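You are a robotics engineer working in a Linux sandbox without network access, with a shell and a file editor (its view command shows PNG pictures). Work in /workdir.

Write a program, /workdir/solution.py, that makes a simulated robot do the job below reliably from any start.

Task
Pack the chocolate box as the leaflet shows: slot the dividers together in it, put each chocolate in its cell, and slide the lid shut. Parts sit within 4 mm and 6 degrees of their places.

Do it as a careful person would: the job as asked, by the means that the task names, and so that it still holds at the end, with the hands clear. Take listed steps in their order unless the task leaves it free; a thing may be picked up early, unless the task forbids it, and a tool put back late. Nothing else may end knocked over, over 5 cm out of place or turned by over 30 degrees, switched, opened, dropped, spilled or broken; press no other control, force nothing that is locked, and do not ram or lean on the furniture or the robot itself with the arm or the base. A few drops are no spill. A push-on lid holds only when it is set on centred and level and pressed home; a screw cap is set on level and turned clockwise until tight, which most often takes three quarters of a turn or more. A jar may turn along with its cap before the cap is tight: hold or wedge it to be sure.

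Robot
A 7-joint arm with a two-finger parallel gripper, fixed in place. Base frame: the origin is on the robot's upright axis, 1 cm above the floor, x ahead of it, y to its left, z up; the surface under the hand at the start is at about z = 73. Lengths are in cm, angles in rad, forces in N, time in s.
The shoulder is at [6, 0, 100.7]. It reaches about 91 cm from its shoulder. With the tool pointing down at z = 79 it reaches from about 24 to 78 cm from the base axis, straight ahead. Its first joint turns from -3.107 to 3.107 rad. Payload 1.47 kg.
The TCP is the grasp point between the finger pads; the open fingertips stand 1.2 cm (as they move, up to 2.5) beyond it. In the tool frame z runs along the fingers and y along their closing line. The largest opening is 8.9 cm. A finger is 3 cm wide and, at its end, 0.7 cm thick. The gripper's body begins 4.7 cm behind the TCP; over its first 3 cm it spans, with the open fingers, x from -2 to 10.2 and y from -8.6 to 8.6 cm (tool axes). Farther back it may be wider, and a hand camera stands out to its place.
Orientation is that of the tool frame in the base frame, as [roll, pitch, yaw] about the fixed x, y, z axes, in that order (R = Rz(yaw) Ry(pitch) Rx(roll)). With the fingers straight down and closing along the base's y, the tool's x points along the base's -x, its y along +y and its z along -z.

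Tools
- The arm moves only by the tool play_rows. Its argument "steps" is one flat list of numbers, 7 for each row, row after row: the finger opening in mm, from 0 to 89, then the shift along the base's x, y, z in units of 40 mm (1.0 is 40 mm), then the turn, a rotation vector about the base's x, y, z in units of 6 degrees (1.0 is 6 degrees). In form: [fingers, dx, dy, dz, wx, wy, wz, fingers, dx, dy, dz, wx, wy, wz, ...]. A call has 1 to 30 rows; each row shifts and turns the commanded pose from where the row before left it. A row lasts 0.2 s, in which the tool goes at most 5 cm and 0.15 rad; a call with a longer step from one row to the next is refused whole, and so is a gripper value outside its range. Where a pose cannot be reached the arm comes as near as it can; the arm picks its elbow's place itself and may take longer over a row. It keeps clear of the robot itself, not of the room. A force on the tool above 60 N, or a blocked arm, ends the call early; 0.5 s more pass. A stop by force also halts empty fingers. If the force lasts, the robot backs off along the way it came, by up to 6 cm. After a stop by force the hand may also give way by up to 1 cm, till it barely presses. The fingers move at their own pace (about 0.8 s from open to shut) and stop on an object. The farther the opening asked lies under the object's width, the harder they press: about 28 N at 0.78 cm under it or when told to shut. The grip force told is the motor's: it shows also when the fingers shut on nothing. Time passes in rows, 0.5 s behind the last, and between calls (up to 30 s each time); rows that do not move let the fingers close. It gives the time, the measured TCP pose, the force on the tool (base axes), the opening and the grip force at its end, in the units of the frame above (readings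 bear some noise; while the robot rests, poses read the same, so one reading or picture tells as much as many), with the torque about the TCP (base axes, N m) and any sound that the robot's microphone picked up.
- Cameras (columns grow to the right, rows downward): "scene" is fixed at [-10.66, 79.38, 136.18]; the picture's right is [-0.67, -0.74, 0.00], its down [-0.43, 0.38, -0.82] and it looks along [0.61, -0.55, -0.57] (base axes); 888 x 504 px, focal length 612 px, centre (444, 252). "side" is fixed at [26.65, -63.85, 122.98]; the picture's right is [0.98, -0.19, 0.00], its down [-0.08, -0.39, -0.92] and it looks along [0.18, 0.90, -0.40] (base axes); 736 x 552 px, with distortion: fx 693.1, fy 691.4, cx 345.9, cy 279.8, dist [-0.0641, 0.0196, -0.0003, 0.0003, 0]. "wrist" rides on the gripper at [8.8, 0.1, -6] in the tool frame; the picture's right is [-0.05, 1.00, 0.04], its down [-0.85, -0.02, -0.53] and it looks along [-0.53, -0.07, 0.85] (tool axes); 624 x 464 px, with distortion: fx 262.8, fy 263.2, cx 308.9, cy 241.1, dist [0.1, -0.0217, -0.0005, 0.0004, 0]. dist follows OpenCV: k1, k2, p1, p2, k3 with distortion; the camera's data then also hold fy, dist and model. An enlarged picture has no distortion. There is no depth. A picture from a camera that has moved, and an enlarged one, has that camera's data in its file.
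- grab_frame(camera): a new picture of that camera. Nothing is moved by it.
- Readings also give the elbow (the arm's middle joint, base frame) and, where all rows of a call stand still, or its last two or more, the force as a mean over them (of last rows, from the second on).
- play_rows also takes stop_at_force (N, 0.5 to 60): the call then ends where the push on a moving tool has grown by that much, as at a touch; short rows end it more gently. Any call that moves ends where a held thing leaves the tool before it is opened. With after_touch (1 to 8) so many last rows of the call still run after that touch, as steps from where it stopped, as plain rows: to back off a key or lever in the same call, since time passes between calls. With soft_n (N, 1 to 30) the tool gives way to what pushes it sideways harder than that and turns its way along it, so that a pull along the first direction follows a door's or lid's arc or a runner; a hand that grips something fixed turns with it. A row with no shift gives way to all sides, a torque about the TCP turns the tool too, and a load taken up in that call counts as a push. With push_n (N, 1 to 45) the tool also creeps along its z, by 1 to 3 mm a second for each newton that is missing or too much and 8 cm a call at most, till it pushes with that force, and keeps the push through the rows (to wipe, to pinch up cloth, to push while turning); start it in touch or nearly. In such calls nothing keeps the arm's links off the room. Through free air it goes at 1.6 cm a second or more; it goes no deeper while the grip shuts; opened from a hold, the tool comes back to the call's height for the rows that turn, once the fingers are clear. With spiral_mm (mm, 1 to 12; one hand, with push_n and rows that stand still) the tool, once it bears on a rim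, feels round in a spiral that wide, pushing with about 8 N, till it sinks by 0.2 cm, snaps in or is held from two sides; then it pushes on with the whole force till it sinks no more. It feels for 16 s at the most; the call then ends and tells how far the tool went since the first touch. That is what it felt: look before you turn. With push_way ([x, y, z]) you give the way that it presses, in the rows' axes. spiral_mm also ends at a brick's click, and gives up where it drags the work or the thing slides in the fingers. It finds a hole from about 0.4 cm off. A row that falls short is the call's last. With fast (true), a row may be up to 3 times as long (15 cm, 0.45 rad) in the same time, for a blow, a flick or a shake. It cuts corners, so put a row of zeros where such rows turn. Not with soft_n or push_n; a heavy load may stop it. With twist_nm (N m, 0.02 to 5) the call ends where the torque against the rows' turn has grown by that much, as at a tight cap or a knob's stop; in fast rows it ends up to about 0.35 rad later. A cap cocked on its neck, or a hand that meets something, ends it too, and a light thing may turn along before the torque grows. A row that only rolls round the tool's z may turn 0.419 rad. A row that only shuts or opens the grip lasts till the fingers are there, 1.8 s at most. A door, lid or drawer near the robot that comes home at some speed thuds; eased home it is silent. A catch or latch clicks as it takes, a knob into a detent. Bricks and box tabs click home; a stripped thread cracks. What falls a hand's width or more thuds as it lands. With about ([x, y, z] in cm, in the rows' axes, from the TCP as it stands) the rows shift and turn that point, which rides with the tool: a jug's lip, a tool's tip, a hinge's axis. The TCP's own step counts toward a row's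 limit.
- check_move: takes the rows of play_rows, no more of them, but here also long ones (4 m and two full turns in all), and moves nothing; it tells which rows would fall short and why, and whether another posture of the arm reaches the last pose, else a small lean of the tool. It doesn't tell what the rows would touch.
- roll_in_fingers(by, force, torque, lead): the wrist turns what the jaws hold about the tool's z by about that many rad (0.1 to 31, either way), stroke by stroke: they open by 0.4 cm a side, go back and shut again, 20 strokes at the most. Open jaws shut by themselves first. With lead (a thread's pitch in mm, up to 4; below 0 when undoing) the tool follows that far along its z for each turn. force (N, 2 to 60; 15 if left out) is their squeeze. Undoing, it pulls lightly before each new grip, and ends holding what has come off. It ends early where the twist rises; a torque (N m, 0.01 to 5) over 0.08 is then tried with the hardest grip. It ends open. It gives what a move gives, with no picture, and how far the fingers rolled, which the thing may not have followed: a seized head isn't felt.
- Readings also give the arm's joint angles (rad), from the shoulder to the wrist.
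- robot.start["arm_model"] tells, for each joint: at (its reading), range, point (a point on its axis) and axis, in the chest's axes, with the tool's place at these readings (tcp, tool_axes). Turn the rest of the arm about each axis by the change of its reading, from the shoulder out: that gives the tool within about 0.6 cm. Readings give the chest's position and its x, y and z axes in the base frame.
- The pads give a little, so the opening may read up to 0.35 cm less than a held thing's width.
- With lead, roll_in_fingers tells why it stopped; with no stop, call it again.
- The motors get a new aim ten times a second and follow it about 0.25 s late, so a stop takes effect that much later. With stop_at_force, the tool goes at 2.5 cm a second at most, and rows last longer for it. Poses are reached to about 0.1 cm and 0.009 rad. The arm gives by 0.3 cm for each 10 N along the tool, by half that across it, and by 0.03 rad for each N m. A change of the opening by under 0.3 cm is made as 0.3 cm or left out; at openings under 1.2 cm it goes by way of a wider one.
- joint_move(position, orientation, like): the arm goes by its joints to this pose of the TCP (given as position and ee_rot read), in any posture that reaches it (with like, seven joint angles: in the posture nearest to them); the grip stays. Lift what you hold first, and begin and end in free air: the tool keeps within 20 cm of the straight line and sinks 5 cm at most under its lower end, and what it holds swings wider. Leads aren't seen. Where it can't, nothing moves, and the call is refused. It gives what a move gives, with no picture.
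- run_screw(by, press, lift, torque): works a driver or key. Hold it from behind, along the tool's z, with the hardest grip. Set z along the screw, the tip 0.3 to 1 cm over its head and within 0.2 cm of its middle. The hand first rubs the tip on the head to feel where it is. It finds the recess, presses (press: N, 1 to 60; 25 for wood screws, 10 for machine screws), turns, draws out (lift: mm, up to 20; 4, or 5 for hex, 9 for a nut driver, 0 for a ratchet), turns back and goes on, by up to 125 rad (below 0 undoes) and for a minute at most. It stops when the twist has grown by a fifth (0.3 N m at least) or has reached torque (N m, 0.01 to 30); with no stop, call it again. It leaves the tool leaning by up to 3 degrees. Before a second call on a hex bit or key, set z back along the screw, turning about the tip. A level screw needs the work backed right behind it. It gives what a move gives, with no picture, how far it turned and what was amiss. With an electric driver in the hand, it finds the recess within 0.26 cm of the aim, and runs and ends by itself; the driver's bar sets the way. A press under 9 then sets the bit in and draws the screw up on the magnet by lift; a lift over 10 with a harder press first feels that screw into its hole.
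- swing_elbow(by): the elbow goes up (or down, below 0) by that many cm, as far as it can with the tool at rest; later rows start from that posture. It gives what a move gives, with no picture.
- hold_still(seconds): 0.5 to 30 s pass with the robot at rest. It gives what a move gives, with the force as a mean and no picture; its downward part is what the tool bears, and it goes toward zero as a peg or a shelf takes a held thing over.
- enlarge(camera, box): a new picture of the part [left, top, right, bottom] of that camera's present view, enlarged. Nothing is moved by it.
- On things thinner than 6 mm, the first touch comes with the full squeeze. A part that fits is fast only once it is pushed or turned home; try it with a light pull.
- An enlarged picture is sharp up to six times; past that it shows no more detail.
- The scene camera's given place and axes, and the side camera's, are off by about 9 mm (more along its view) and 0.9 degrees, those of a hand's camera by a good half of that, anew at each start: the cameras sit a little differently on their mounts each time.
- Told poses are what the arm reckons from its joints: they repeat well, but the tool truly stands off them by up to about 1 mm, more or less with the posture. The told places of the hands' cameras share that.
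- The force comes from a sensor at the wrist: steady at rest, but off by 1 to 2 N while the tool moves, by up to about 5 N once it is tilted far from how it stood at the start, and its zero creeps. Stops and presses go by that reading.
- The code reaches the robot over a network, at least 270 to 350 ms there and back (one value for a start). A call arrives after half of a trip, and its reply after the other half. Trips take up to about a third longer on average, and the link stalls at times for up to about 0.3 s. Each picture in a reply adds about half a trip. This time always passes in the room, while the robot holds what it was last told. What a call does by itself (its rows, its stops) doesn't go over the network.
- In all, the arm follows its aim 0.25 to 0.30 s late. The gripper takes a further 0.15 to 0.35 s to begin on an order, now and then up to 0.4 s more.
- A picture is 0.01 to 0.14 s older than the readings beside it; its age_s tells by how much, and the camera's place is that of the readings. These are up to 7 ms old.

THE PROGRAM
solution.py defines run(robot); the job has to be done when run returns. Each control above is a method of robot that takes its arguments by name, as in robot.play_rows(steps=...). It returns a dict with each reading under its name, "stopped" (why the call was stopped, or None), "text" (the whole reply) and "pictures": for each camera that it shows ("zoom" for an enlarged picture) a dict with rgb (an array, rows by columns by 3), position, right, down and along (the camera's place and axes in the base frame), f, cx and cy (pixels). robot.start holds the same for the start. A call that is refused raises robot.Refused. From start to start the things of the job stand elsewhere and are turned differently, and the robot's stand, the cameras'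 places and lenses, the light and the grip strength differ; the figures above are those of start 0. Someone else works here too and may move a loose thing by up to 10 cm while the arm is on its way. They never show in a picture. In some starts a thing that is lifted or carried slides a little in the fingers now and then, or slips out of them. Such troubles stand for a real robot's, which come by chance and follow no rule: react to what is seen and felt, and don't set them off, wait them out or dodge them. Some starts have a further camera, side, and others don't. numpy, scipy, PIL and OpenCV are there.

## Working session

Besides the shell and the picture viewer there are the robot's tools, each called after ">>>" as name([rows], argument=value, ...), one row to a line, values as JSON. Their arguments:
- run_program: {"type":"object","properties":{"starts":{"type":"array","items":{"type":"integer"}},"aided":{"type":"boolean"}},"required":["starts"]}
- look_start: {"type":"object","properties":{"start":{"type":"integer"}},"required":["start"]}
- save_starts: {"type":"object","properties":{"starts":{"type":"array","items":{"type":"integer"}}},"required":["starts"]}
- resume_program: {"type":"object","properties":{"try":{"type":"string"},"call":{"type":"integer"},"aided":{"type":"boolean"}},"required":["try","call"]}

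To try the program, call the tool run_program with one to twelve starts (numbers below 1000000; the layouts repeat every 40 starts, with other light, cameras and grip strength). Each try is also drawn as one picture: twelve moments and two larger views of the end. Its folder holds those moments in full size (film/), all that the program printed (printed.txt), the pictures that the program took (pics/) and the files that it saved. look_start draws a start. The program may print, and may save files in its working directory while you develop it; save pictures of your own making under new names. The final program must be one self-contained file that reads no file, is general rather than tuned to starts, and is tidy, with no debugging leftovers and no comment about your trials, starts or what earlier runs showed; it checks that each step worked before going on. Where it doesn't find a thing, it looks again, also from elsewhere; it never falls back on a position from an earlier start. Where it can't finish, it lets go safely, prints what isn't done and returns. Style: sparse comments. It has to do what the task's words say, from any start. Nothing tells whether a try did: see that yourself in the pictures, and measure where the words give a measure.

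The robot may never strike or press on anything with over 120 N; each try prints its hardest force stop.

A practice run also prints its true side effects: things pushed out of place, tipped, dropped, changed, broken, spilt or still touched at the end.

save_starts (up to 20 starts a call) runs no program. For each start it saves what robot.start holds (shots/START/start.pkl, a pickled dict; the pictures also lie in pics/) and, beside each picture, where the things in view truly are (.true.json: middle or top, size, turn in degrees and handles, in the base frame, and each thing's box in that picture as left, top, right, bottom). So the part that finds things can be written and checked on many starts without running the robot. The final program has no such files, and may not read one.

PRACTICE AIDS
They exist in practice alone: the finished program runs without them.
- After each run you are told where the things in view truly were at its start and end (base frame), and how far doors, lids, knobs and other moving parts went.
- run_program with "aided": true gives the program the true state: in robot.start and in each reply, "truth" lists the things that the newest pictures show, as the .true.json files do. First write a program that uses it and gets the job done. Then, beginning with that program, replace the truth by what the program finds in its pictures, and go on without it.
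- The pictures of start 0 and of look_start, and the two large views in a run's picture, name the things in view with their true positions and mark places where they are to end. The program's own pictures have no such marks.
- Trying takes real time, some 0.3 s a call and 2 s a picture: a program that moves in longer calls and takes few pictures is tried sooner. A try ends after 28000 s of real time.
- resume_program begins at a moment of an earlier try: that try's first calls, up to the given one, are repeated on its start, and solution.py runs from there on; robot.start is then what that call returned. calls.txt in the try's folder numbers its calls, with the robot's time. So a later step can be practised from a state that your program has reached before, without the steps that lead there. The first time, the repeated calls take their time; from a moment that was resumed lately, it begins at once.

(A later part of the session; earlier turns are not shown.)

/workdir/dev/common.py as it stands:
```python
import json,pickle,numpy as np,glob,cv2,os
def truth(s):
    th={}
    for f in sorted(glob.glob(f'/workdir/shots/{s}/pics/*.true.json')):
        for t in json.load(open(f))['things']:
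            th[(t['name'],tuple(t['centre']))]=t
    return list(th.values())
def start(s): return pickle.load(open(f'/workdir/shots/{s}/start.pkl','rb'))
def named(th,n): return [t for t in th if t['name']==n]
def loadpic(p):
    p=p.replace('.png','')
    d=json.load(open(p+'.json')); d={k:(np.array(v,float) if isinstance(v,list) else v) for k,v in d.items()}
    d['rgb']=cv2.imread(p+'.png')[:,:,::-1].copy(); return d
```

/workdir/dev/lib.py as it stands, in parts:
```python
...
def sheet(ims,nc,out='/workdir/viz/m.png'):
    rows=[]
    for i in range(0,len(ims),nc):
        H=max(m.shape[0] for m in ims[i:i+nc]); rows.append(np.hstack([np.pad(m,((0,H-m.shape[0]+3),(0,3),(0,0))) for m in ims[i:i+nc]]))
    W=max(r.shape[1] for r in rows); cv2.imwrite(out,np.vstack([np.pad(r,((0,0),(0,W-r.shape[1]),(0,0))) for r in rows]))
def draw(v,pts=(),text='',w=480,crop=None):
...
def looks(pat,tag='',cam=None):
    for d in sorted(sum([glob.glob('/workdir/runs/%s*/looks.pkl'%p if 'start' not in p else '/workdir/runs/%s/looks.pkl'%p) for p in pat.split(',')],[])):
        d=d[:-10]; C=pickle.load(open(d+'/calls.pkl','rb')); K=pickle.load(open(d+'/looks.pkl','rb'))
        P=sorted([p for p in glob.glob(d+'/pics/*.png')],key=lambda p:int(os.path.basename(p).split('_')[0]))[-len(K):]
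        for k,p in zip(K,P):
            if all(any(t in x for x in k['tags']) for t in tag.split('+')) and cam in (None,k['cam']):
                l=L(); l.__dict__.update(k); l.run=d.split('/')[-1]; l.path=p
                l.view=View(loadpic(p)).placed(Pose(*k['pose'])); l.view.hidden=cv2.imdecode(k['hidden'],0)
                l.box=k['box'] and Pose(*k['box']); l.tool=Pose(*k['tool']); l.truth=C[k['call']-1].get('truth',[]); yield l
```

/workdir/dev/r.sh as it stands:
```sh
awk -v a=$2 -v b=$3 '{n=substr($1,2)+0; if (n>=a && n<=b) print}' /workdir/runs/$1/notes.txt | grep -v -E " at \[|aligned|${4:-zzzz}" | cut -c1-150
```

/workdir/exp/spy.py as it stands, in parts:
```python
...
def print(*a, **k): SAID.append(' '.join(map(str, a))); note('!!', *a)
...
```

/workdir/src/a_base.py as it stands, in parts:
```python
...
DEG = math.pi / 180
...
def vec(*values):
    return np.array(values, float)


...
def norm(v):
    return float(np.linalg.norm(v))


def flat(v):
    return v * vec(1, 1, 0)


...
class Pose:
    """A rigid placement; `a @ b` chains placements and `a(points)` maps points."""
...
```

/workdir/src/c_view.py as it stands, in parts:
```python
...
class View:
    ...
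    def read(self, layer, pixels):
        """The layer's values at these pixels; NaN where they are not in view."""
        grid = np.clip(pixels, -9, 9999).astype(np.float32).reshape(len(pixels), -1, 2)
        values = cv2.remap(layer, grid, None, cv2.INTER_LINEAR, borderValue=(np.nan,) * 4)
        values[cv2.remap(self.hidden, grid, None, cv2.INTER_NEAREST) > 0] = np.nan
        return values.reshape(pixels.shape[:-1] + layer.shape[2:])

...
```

View /workdir/viz/m.png

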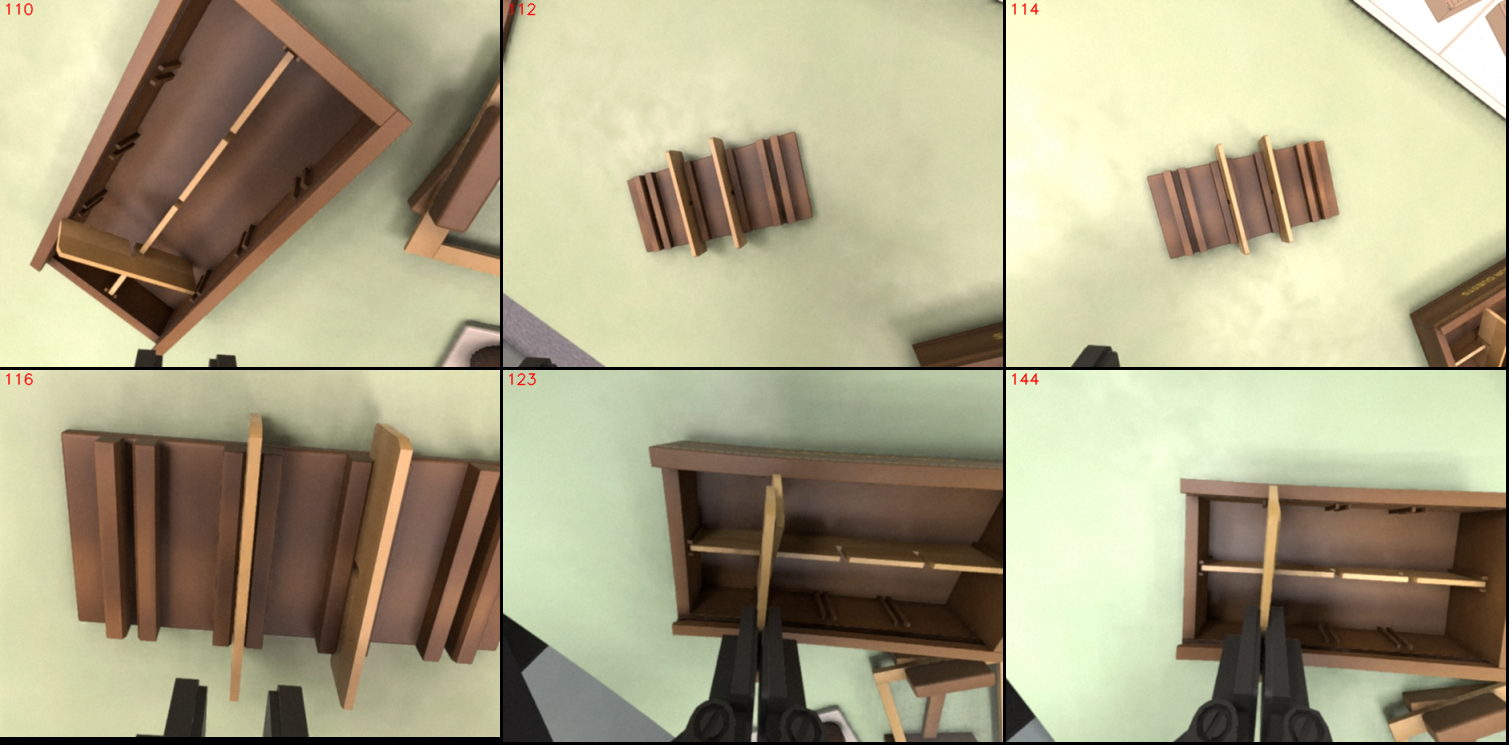

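```bash
cd /workdir; cat src/g_dividers.py src/g_fallen.py; cd dev;  cat > t_x.py <<'E'
from lib import *
Ls=[l for l in looks('058_start74') if 83<l.call<93]
for l in Ls: print(l.call,l.cam,l.tool.p,[(t['name'][:5],t['centre'],t['tilt'],t['yaw'],t['foot_top_z']) for t in l.truth if 'short' in t['name']])
sheet([draw(l.view,text=l.call,w=500) for l in Ls][-3:],3)
C=pickle.load(open('/workdir/runs/058_start74/calls.pkl','rb'))
for i in list(range(85,108)):
    c=C[i]
    if 'position' in c: print(i+1,c['name'][:4],c.get('position'),c['ee_rot'],c.get('force'),c['torque'],c.get('opening'),(c['stopped'] or '')[:30])
E
python t_x.py
```

```text
# ---------------------------------------------------------------- finding dividers
# A divider's frame lies in the middle of its top edge, with x along it and z up.

def divider_top(length, sides=True, ends=True):
    if length == LONG:
        stops = sorted([-LONG / 2, LONG / 2] + [x + side for x in SLOTS for side in (-0.28, 0.28)])
    else:
        stops = [0.08 - SHORT / 2, SHORT / 2 - 0.08]
    edges, half = [], DIVIDER_THICK / 2
    for start, end in zip(stops[::2], stops[1::2]):
        if sides:
            edges += [(vec(start + 0.1, half, 0), vec(end - 0.1, half, 0), -Y)]
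        if ends:
            edges += [(vec(x, 0, 0), vec(x, 0.1, 0), way) for x, way in ((start, X), (end, -X))]
    return Outline.of(mirrored(edges, Y), 0.4)


def divider_silhouette(length, scale, pose, view):
    half, axes = scale * vec(length, DIVIDER_THICK, DIVIDER_HIGH) / 2, np.eye(3)
    middle = pose.moved(-half[2] * pose.z)
    eye, edges = middle.inv()(view.pose.p), []
    for front, back in itertools.product([*axes, *-axes], repeat=2):
        if front @ back == 0 and front @ eye > abs(front) @ half and back @ eye <= abs(back) @ half:
            spot, along = (front + back) * half, np.cross(front, back)
            inward, reach = unit(np.cross(along, spot - eye)), along * np.maximum(half - 0.25, 0.1)
            edges.append((spot - reach, spot + reach, inward))
    return Outline.of(edges, 0.35, "tone").at(middle)


def fit_divider(views, length, scale, pose):
    """A standing divider's pose and support."""
    slack = 0.2, 0.2, 0.3, 0, 0.05, 0.03
    pose, _ = fit(divider_top(length, ends=False), scale, pose, views, slack, (0.25, 0.2, 0.15))
    pose, ends = fit(divider_top(length, sides=False), scale, pose, views, (1, 0, 0, 0, 0, 0), (0.8, 0.5, 0.3))
    pose, whole = fit(divider_top(length), scale, pose, views, slack, (0.2, 0.15, 0.1))
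    sightings = sum(view.shows(divider_top(length).at(pose, scale).points) for view in views)
    seen = np.mean(sightings > 0) ** 3 * min(1.0, 2.5 * np.mean(sightings > 1))
    return pose, seen * whole * (0.5 + 0.5 * ends) * min(1.0, 1.5 * shine(views, pose, length * scale))


def held_divider(close, afar, length, scale, part, pivot):
    """The pose of a divider that may have slid in its own plane or turned about the pivot."""
    def turned(degrees):
        pose = part @ Pose(pivot, turn(Y * degrees * DEG)) @ Pose(-pivot)
        shifts = lattice(np.arange(-8, 9) / 10, (0,), np.arange(-8, 10) / 10) @ pose.R.T
        strength = np.mean([edge_strength(view, divider_silhouette(length, scale, pose, view), shifts)
                            for view in afar], 0) - 0.05 * np.linalg.norm(shifts, axis=1) - abs(degrees) / 200
        return pose.moved(shifts[strength.argmax()]), strength.max()

    def scene(x):
        pose = guess.nudged(x)
        return ([(close, divider_top(length).at(pose, scale))]
                + [(view, outline.at(pose @ guess.inv())) for view, outline in zip(afar, outlines)])

    guess = strongest([(part, 0.3)] + [turned(degrees) for degrees in np.arange(-15, 16) * LONG / length if afar])[0]
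    outlines = [divider_silhouette(length, scale, guess, view) for view in afar]
    best = adjust(scene, (0.3, 0.1, 0.15, 0, 0.02, 0.01), (0.3, 0.2, 0.15, 0.1))
    return guess.nudged(best), max(support([pair]) for pair in scene(best))


def shine(views, pose, length):
    """How bright a divider's top edge is, against the brightest wood close by."""
    along = np.linspace(-0.47, 0.47, 24) * length
    shares = []
    for view in views:
        wood = view.sample(view.wood, pose(lattice(along, np.linspace(-1.5, 1.5, 21)))).reshape(24, 21)
        wood = wood[np.isfinite(wood[:, 10])]
        if len(wood) > 5:
            low, high = np.nanpercentile(wood, (10, 96))
            shares.append((np.percentile(wood[:, 10], 25) - low) / (high - low + 20))
    return min(shares, default=0.0)


def dividers_in(views, centre, radius, table, scale, lengths):
    """Pairs of length and pose of the dividers that stand within the radius."""
    plan, found = Plan(centre, radius, 0.12), []
    heights = table + scale * (DIVIDER_HIGH + vec(0, 0.6, 1.5))

    def taken(pose):
        return any((abs(other.inv()(pose.p)) < (size * scale / 2 + 2, 0.3, 9)).all() for size, other in found)

    for length in sorted(set(lengths), reverse=True):
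        yaws = np.arange(0, 180, 27 / length) * DEG
        fits = []
        for guess in plan.search(views, divider_top(length), scale, heights, yaws, 60, 0.3):
            if not taken(guess) and len(fits) < 6 * lengths.count(length) + 4:
                fits.append(fit_divider(views, length, scale, guess))
        for pose, score in sorted(fits, key=lambda pair: -pair[1]):
            wanted = sum(size == length for size, _ in found) < lengths.count(length)
            if DEBUG and not taken(pose): print('%.2f'%score,end='* ' if wanted and score>.5 else ' ')
            if wanted and score > 0.45 and not taken(pose):
                found.append((length, pose))
    return found


def wooden(view):
    r, g, _ = np.moveaxis(view.colour, 2, 0)
    warmth = (r - g) / (r + g + 20)
    return np.float32(warmth > np.median(warmth) + 0.05)


def woodwork(views, centre, table):
    """Points at the heights of the divider block at which no view shows the bare table."""
    plan = Plan(centre, 20, 0.3)
    points = np.vstack([plan.ground + (table + height) * Z for height in (0.6, 1.2)])
    return points[np.fmin.reduce([view.sample(wooden(view), points) for view in views]) > 0.5]


def clutter(views, centre, table, known):
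    """Places with many wooden edges, apart from the known ones, the busiest first."""
    plan, busy = Plan(centre, 55, 0.25), 0
    for view in views:
        edges = np.hypot(*np.gradient(view.wood))
        layer = wooden(view) * edges / (edges + 10)
        busy = np.maximum(busy, cv2.GaussianBlur(np.nan_to_num(plan.picture(view, layer, table + 2)), (0, 0), 12))
    for point, radius in known:
        busy[np.linalg.norm(plan.ground - flat(point), axis=2) < radius] = 0
    return [plan.ground[at] + (table + 3) * Z for at in plan.peaks(busy, 4, 12)]


# A face's frame lies in its middle, with z out of the divider and y towards the top edge.

def divider_face(length, width=DIVIDER_HIGH):
    x, y = length / 2, width / 2
    return Outline.of(mirrored([(vec(0.3 - x, y, 0), vec(x - 0.3, y, 0), -Y)], Y)
                      + 2 * mirrored([(vec(x, 0.3 - y, 0), vec(x, y - 0.3, 0), -X)], X))


def looks_like_face(views, face, length, scale):
    """Near 1 for evenly bright wood that stops at both ends and is dark at the notches."""
    def wood(points):
        return np.vstack([view.sample(view.wood, face(scale * points)) for view in views])

    def typical(values, rank=50):
        return float(np.nanpercentile(np.append(values, 0), rank))

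    def dip(spots):
        rows = wood(spots[:, None] + lattice(np.arange(-6, 7) / 10, (0,)))
        return typical(1 - rows[:, 4:9].min(1) / np.maximum(rows[:, [0, -1]].min(1), 20))

    notches = lattice(SLOTS, (0.4, 0.7, 1.0)) if length == LONG else lattice((0,), (-0.4, -0.7, -1.0))
    stations = [-length / 2 - 0.8, *np.linspace(0.6 - length / 2, length / 2 - 0.6, 4), length / 2 + 0.8]
    before, *inside, after = (typical(wood(lattice((x,), np.linspace(-1, 1, 5))), 78) for x in stations)
    bright = max(typical(wood(lattice(stations, np.linspace(-3, 3, 41))), 95), 20)
    lit = typical(wood(lattice(stations[1:-1], np.linspace(-1, 1, 5)))) / (0.3 + 0.5 * face.z[2])
    marks = ((dip(notches) - abs(dip(-notches))) / 0.12, min(min(inside) / 0.55, lit) / bright,
             0.8 + min(inside[0] - before, inside[-1] - after) / bright / 0.6,
             np.mean([view.shows(face.p) for view in views]))
    return np.prod(np.clip(marks, 0, 1) ** (1, 3, 1, 1))


def fallen_in(views, centre, radius, table, scale):
    """Pairs of length and face of the dividers that lie or lean within the radius."""
    plan, fits, found = Plan(centre, radius + 6, 0.3), [], []
    for length, roll in itertools.product((LONG, SHORT), (0, 0.6, 1.0)):
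        outline = divider_face(length, DIVIDER_HIGH * math.cos(roll))
        heights, yaws = table + np.arange(0.3, 5.2, 0.8), np.arange(0, 180, 50 / length) * DEG
        for guess in plan.search(views, outline, scale, heights, yaws, 8, 1.0):
            for angle in {roll, -roll}:
                pose, score = fit(divider_face(length), scale, guess @ Pose(R=turn(X * angle)), views,
                                  (1, 1, 1, 0.4, 0.2, 0.1), (0.9, 0.7, 0.5, 0.4, 0.25, 0.15, 0.1))
                fits += [(score * looks_like_face(views, face, length, scale), length, face)
                         for face in (pose, pose.reversed())]
    for score, length, face in sorted(fits, key=lambda row: -row[0] - row[1] / 30):
        taken = any((abs(other.inv()(face.p)) < (max(size, length) / 2, 1.1, 2.2 if size == length else 0.7)).all()
                    for size, other in found)
        if score > 0.55 and not taken:
            found.append((length, face))
            if DEBUG: face.score = score
    return found


84 wrist [34.89 49.64 83.48] [('short', [28.2, 53.0, 76.6], 0, -99.0, [75.3, 78.0]), ('short', [31.7, 52.4, 76.6], 0, -99.0, [75.3, 78.0]), ('short', [35.2, 51.8, 76.6], 0, -99.0, [75.3, 78.0])]
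90 wrist [45.22 29.29 83.69] [('short', [28.0, 53.0, 76.6], 0, -99.0, [75.3, 78.0]), ('short', [31.6, 52.4, 76.6], 0, -99.0, [75.3, 78.0]), ('short', [45.2, 31.4, 81.0], 0, -88.0, [79.6, 82.3])]
91 scene [45.22 29.29 83.69] [('short', [28.0, 53.0, 76.6], 0, -99.0, [75.3, 78.0]), ('short', [31.6, 52.4, 76.6], 0, -99.0, [75.3, 78.0]), ('short', [45.2, 31.4, 81.0], 0, -88.0, [79.6, 82.3])]
92 side [45.22 29.29 83.69] [('short', [28.0, 53.0, 76.6], 0, -99.0, [75.3, 78.0]), ('short', [31.6, 52.4, 76.6], 0, -99.0, [75.3, 78.0]), ('short', [45.2, 31.4, 81.0], 0, -88.0, [79.6, 82.3])]
86 play [34.74, 49.73, 79.37] [-3.136, 0.002, 1.414] [-0.2, 0.3, 0.3] [-0.07, -0.04, 0.0] 0.29 
87 play [34.74, 49.69, 85.2] [-3.136, 0.002, 1.414] [-0.2, 0.4, 0.0] [-0.08, -0.03, -0.01] 0.29 
88 play [45.26, 29.15, 85.19] [3.141, 0.001, 1.609] [-0.2, 0.3, 0.1] [-0.06, -0.03, 0.0] 0.29 
89 play [45.22, 29.29, 83.69] [-3.138, -0.006, 1.609] [-0.2, 0.2, -0.1] [-0.06, -0.03, 0.01] 0.29 
93 play [45.31, 29.35, 83.91] [-3.133, -0.071, 1.613] [0.0, 0.4, 0.1] [-0.08, -0.01, 0.01] 0.29 
94 hold [45.31, 29.32, 83.9] [-3.133, -0.07, 1.611] [0.1, 0.5, 0.1] [-0.09, 0.02, 0.01] 0.29 
95 play [45.17, 29.35, 83.0] [-3.133, -0.07, 1.602] [0.2, 0.5, 0.1] [-0.09, 0.02, 0.01] 0.29 
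96 hold [45.18, 29.35, 83.03] [-3.133, -0.07, 1.602] [0.0, 0.5, 0.1] [-0.09, 0.0, 0.01] 0.29 
97 play [45.25, 29.25, 82.73] [-3.14, -0.078, 1.606] [-1.4, -0.8, 3.3] [0.06, 0.02, 0.07] 0.29 
98 play [45.35, 29.39, 82.74] [-3.14, -0.075, 1.604] [0.2, -0.7, 4.0] [0.15, 0.02, -0.01] 0.29 
99 play [45.27, 29.3, 82.67] [-3.133, -0.08, 1.599] [-0.2, -1.0, 5.1] [0.16, 0.0, 0.01] 0.29 
100 hold [45.28, 29.31, 82.66] [-3.133, -0.08, 1.599] [-0.3, -0.6, 5.3] [0.22, -0.01, 0.0] 0.29 
101 play [45.31, 29.29, 81.81] [-3.136, -0.07, 1.606] [-0.4, -1.7, 5.0] [0.18, -0.04, 0.02] 0.29 
102 hold [45.31, 29.3, 81.77] [-3.136, -0.07, 1.606] [-0.2, -1.2, 4.8] [0.2, -0.03, 0.01] 0.29 
103 hold [45.31, 29.31, 81.77] [-3.136, -0.07, 1.606] [-0.1, -1.0, 4.7] [0.19, -0.02, 0.01] 0.29 
104 play [45.26, 29.38, 80.53] [-3.138, -0.071, 1.602] [0.8, 0.3, 5.0] [0.21, -0.03, -0.06] 0.29 
105 hold [45.26, 29.37, 80.51] [-3.138, -0.071, 1.602] [0.9, 0.2, 4.9] [0.22, -0.01, -0.05] 0.29 
106 play [45.22, 29.32, 80.01] [-3.133, -0.065, 1.606] [-0.5, -0.4, 1.9] [0.07, 0.0, 0.0] 0.29 stopped in row 4: the force on
107 play [45.08, 29.35, 80.0] [-3.133, -0.067, 1.615] [-0.1, 0.4, -0.1] [-0.07, -0.01, 0.0] 1.27 
108 play [45.17, 29.34, 85.19] [-3.133, -0.067, 1.615] [0.0, 0.3, 0.1] [-0.06, 0.0, 0.0] 1.27 
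```

View /workdir/viz/m.png

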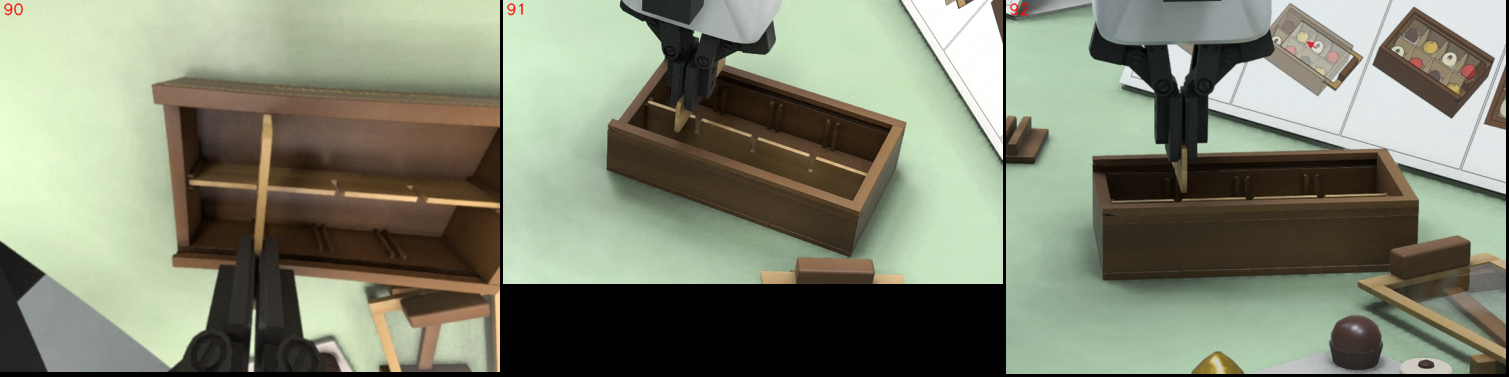

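```bash
cd /workdir/dev; cat > t_inh.py <<'E'
from lib import *
import re
R=[]
for d in sorted(sum([glob.glob('/workdir/runs/%s*'%p) for p in sys.argv[1:]],[])):
    if not os.path.exists(d+'/looks.pkl'): continue
    C=pickle.load(open(d+'/calls.pkl','rb')); K=pickle.load(open(d+'/looks.pkl','rb')); first=False; N=open(d+'/notes.txt').read().split('\n')
    for j,l in enumerate(N):
        w=l.replace('[',' ').replace(']',' ').split()
        if len(w)<3: continue
        if w[1]=='grip': first=True; g=vec(*w[2:5]); lean=float(w[5]); skew=w[6]
        if w[1]=='scoop': first=False
        if w[1:3]==['in','hand'] and first:
            first=False; n=int(w[0][1:]); k=[k for k in K if k['call']<=n and k['cam']=='wrist'][-1]; tool=Pose(*k['tool']); s=k['scale']
            T=[t for t in C[k['call']-1].get('truth',[]) if t['name'].endswith(' divider')]
            if not T: continue
            t=max(T,key=lambda t:t['centre'][2]); dz=t['centre'][2]+1.4*s-(tool.p[2]-g[2]); dx=abs(norm(flat(t['centre']-tool.p)))-abs(g[0])
            nxt=[x for x in N[j+1:j+6] if ' blocked' in x or ' gap' in x or '!!' in x][:1]
            R.append((d.split('/')[-1],n,t['name'][0],len(k['fix']),vec(*w[3:10]),dx,dz,t['tilt'],lean,skew,nxt[0].split()[1] if nxt else ''))
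print(len(R))
for r in R:
    e=r[4]
    if abs(e[1])>.16 or abs(e[3])>.22 or abs(e[5])>.035 or abs(r[6])>.22 or r[7]>2 or r[-1]=='blocked': print(*r[:4],'sc %.2f est x %.2f y %.2f z %.2f p %.1f | true x %.2f z %.2f p %d'%(*e[:4],e[5]/DEG,r[5],r[6],r[7]),*r[8:])
E
python t_inh.py 028 032 038 042 049 058
```

```text
249
032_start25 96 s 3 sc 0.82 est x 0.11 y -0.04 z -0.05 p -0.2 | true x -0.04 z -0.01 p 0 0.0 0 blocked
032_start25 174 s 3 sc 0.77 est x -0.09 y 0.13 z -0.15 p -0.2 | true x -0.00 z -0.11 p 0 0.0 0 blocked
032_start36 59 l 3 sc 0.92 est x 0.01 y -0.02 z -0.32 p 2.9 | true x 0.08 z -0.00 p 1 10.0 0 blocked
032_start36 163 s 3 sc 0.82 est x 0.18 y 0.01 z 0.10 p -0.5 | true x -0.02 z -0.13 p 1 0.0 0 gap
032_start39 150 s 3 sc 0.90 est x 0.18 y -0.04 z 0.09 p -0.3 | true x 0.05 z 0.15 p 0 0.0 0 gap
038_start44 56 l 3 sc 1.00 est x 0.05 y -0.03 z -0.36 p 2.9 | true x -0.01 z -0.28 p 3 0.0 0 gap
038_start44 151 s 3 sc 1.00 est x 0.04 y 0.05 z 0.19 p -0.9 | true x 0.12 z 0.25 p 0 0.0 0 gap
038_start46 73 s 3 sc 1.00 est x 0.07 y -0.02 z 0.24 p -0.4 | true x 0.18 z 0.25 p 0 0.0 0 gap
038_start47 40 l 3 sc 0.62 est x 0.83 y 0.02 z 0.03 p -0.1 | true x -0.12 z -0.02 p 0 10.0 0 blocked
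038_start47 124 s 3 sc 0.78 est x -0.18 y 0.08 z 0.12 p 0.5 | true x 0.01 z 0.07 p 0 5.0 0 gap
038_start49 59 l 3 sc 0.70 est x 0.62 y 0.07 z 0.01 p -0.1 | true x 0.07 z -0.01 p 0 0.0 0 gap
038_start50 90 s 3 sc 1.00 est x -0.03 y -0.01 z -0.17 p 0.2 | true x 0.10 z -0.40 p 1 0.0 0 gap
038_start51 96 s 3 sc 0.68 est x -0.03 y -0.07 z -0.07 p -0.7 | true x 0.06 z -0.26 p 1 0.0 0 gap
038_start51 129 s 3 sc 0.77 est x -0.09 y 0.03 z -0.04 p -0.2 | true x 0.02 z -0.24 p 0 0.0 0 gap
038_start51 162 s 3 sc 0.64 est x 0.01 y 0.02 z -0.05 p -0.1 | true x -0.01 z -0.22 p 1 0.0 0 gap
038_start52 124 s 3 sc 1.00 est x 0.02 y 0.02 z -0.17 p 3.4 | true x -0.10 z -0.31 p 4 5.0 0 gap
038_start53 58 l 3 sc 0.84 est x -0.01 y 0.05 z -0.01 p 0.2 | true x -0.03 z 0.00 p 0 0.0 0 blocked
042_start58 133 s 3 sc 0.84 est x 0.17 y 0.01 z 0.02 p -0.2 | true x -0.08 z -0.06 p 0 0.0 0 gap
042_start64 41 l 3 sc 1.00 est x 0.03 y -0.11 z -0.71 p 6.3 | true x 0.03 z -0.60 p 6 10.0 0 gap
042_start64 88 s 3 sc 1.00 est x 0.18 y -0.08 z -0.25 p 4.0 | true x 0.11 z -0.04 p 2 0.0 0 gap
042_start64 120 s 3 sc 0.91 est x 0.12 y -0.03 z -0.09 p 3.4 | true x 0.12 z 0.01 p 1 0.0 0 blocked
042_start64 172 s 3 sc 1.00 est x 0.03 y -0.07 z -0.19 p 2.3 | true x 0.05 z -0.12 p 2 10.0 0 gap
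049_start149 53 l 3 sc 1.00 est x -0.03 y -0.04 z -0.42 p 4.0 | true x 0.03 z -0.36 p 3 0.0 0 gap
049_start149 87 s 3 sc 1.00 est x 0.01 y 0.10 z -0.26 p 2.9 | true x -0.03 z -0.22 p 3 0.0 0 gap
058_start66 153 s 3 sc 0.97 est x 0.17 y -0.02 z -0.03 p -0.2 | true x 0.13 z -0.02 p 0 15.0 0 gap
058_start67 40 l 3 sc 0.93 est x 0.03 y 0.08 z -0.38 p 4.0 | true x -0.04 z -0.37 p 4 10.0 0 gap
058_start68 200 s 3 sc 0.88 est x -0.00 y 0.00 z -0.15 p -2.3 | true x 0.09 z -0.06 p 2 5.0 0 gap
058_start69 41 l 3 sc 1.00 est x 0.20 y 0.16 z -0.32 p -0.3 | true x 0.10 z -0.35 p 0 0.0 0 gap
058_start69 74 s 3 sc 0.85 est x -0.20 y -0.10 z 0.24 p -1.7 | true x 0.19 z -0.24 p 0 0.0 0 blocked
058_start69 227 s 3 sc 0.81 est x -0.15 y 0.13 z -0.39 p 0.6 | true x 0.13 z -0.39 p 0 0.0 0 gap
058_start69 263 s 3 sc 0.81 est x -0.08 y 0.14 z -0.28 p 0.0 | true x 0.12 z -0.28 p 0 0.0 0 gap
058_start70 96 s 3 sc 1.00 est x 0.05 y 0.04 z -0.12 p 2.3 | true x 0.01 z -0.16 p 3 0.0 0 gap
058_start70 129 s 3 sc 1.00 est x -0.04 y 0.09 z 0.05 p -0.1 | true x -0.01 z -0.00 p 0 0.0 0 blocked
058_start70 171 s 3 sc 1.00 est x 0.17 y -0.06 z 0.10 p 0.1 | true x -0.04 z 0.06 p 0 0.0 0 gap
058_start74 92 s 3 sc 1.00 est x -0.26 y 0.07 z -0.54 p 4.0 | true x 0.06 z -0.05 p 0 0.0 0 gap
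058_start74 125 s 3 sc 0.60 est x 0.34 y -0.06 z -1.36 p 21.2 | true x 0.06 z 0.31 p 3 0.0 0 blocked
058_start74 249 s 3 sc 1.00 est x 0.09 y -0.05 z 0.07 p 0.2 | true x 0.11 z 0.06 p 1 0.0 0 blocked
058_start74 338 s 3 sc 0.94 est x 0.24 y -0.06 z -0.02 p -0.9 | true x 0.03 z 0.02 p 0 0.0 0 blocked
058_start74 413 s 3 sc 0.97 est x 0.30 y 0.00 z 0.05 p -0.9 | true x 0.20 z 0.03 p 1 0.0 0 blocked
058_start74 487 s 3 sc 1.00 est x 0.05 y 0.00 z -0.02 p -1.7 | true x -0.04 z 0.05 p 2 0.0 0 blocked
058_start74 580 s 3 sc 0.80 est x -0.00 y -0.03 z 0.03 p -0.1 | true x 0.01 z 0.04 p 1 0.0 0 blocked
058_start74 661 s 3 sc 0.82 est x -0.00 y -0.02 z 0.04 p -0.1 | true x -0.03 z 0.07 p 1 0.0 0 blocked
058_start74 755 s 3 sc 0.80 est x -0.00 y 0.01 z 0.03 p -0.1 | true x 0.13 z 0.05 p 2 0.0 0 blocked
058_start74 836 s 3 sc 0.95 est x -0.00 y -0.00 z 0.04 p -0.1 | true x 0.10 z 0.09 p 0 0.0 0 blocked
058_start74 940 s 3 sc 1.00 est x 0.04 y 0.04 z 0.03 p -0.1 | true x 0.14 z 0.12 p 0 0.0 0 blocked
058_start74 1037 s 3 sc 0.80 est x -0.00 y -0.01 z 0.04 p -0.1 | true x -0.01 z 0.08 p 0 0.0 0 blocked
058_start76 144 s 3 sc 0.79 est x 0.17 y 0.02 z 0.05 p -0.1 | true x 0.04 z 0.06 p 0 0.0 0 gap
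058_start77 41 l 3 sc 0.92 est x -0.27 y -0.06 z -0.03 p 0.1 | true x 0.02 z 0.10 p 0 0.0 0 gap
```

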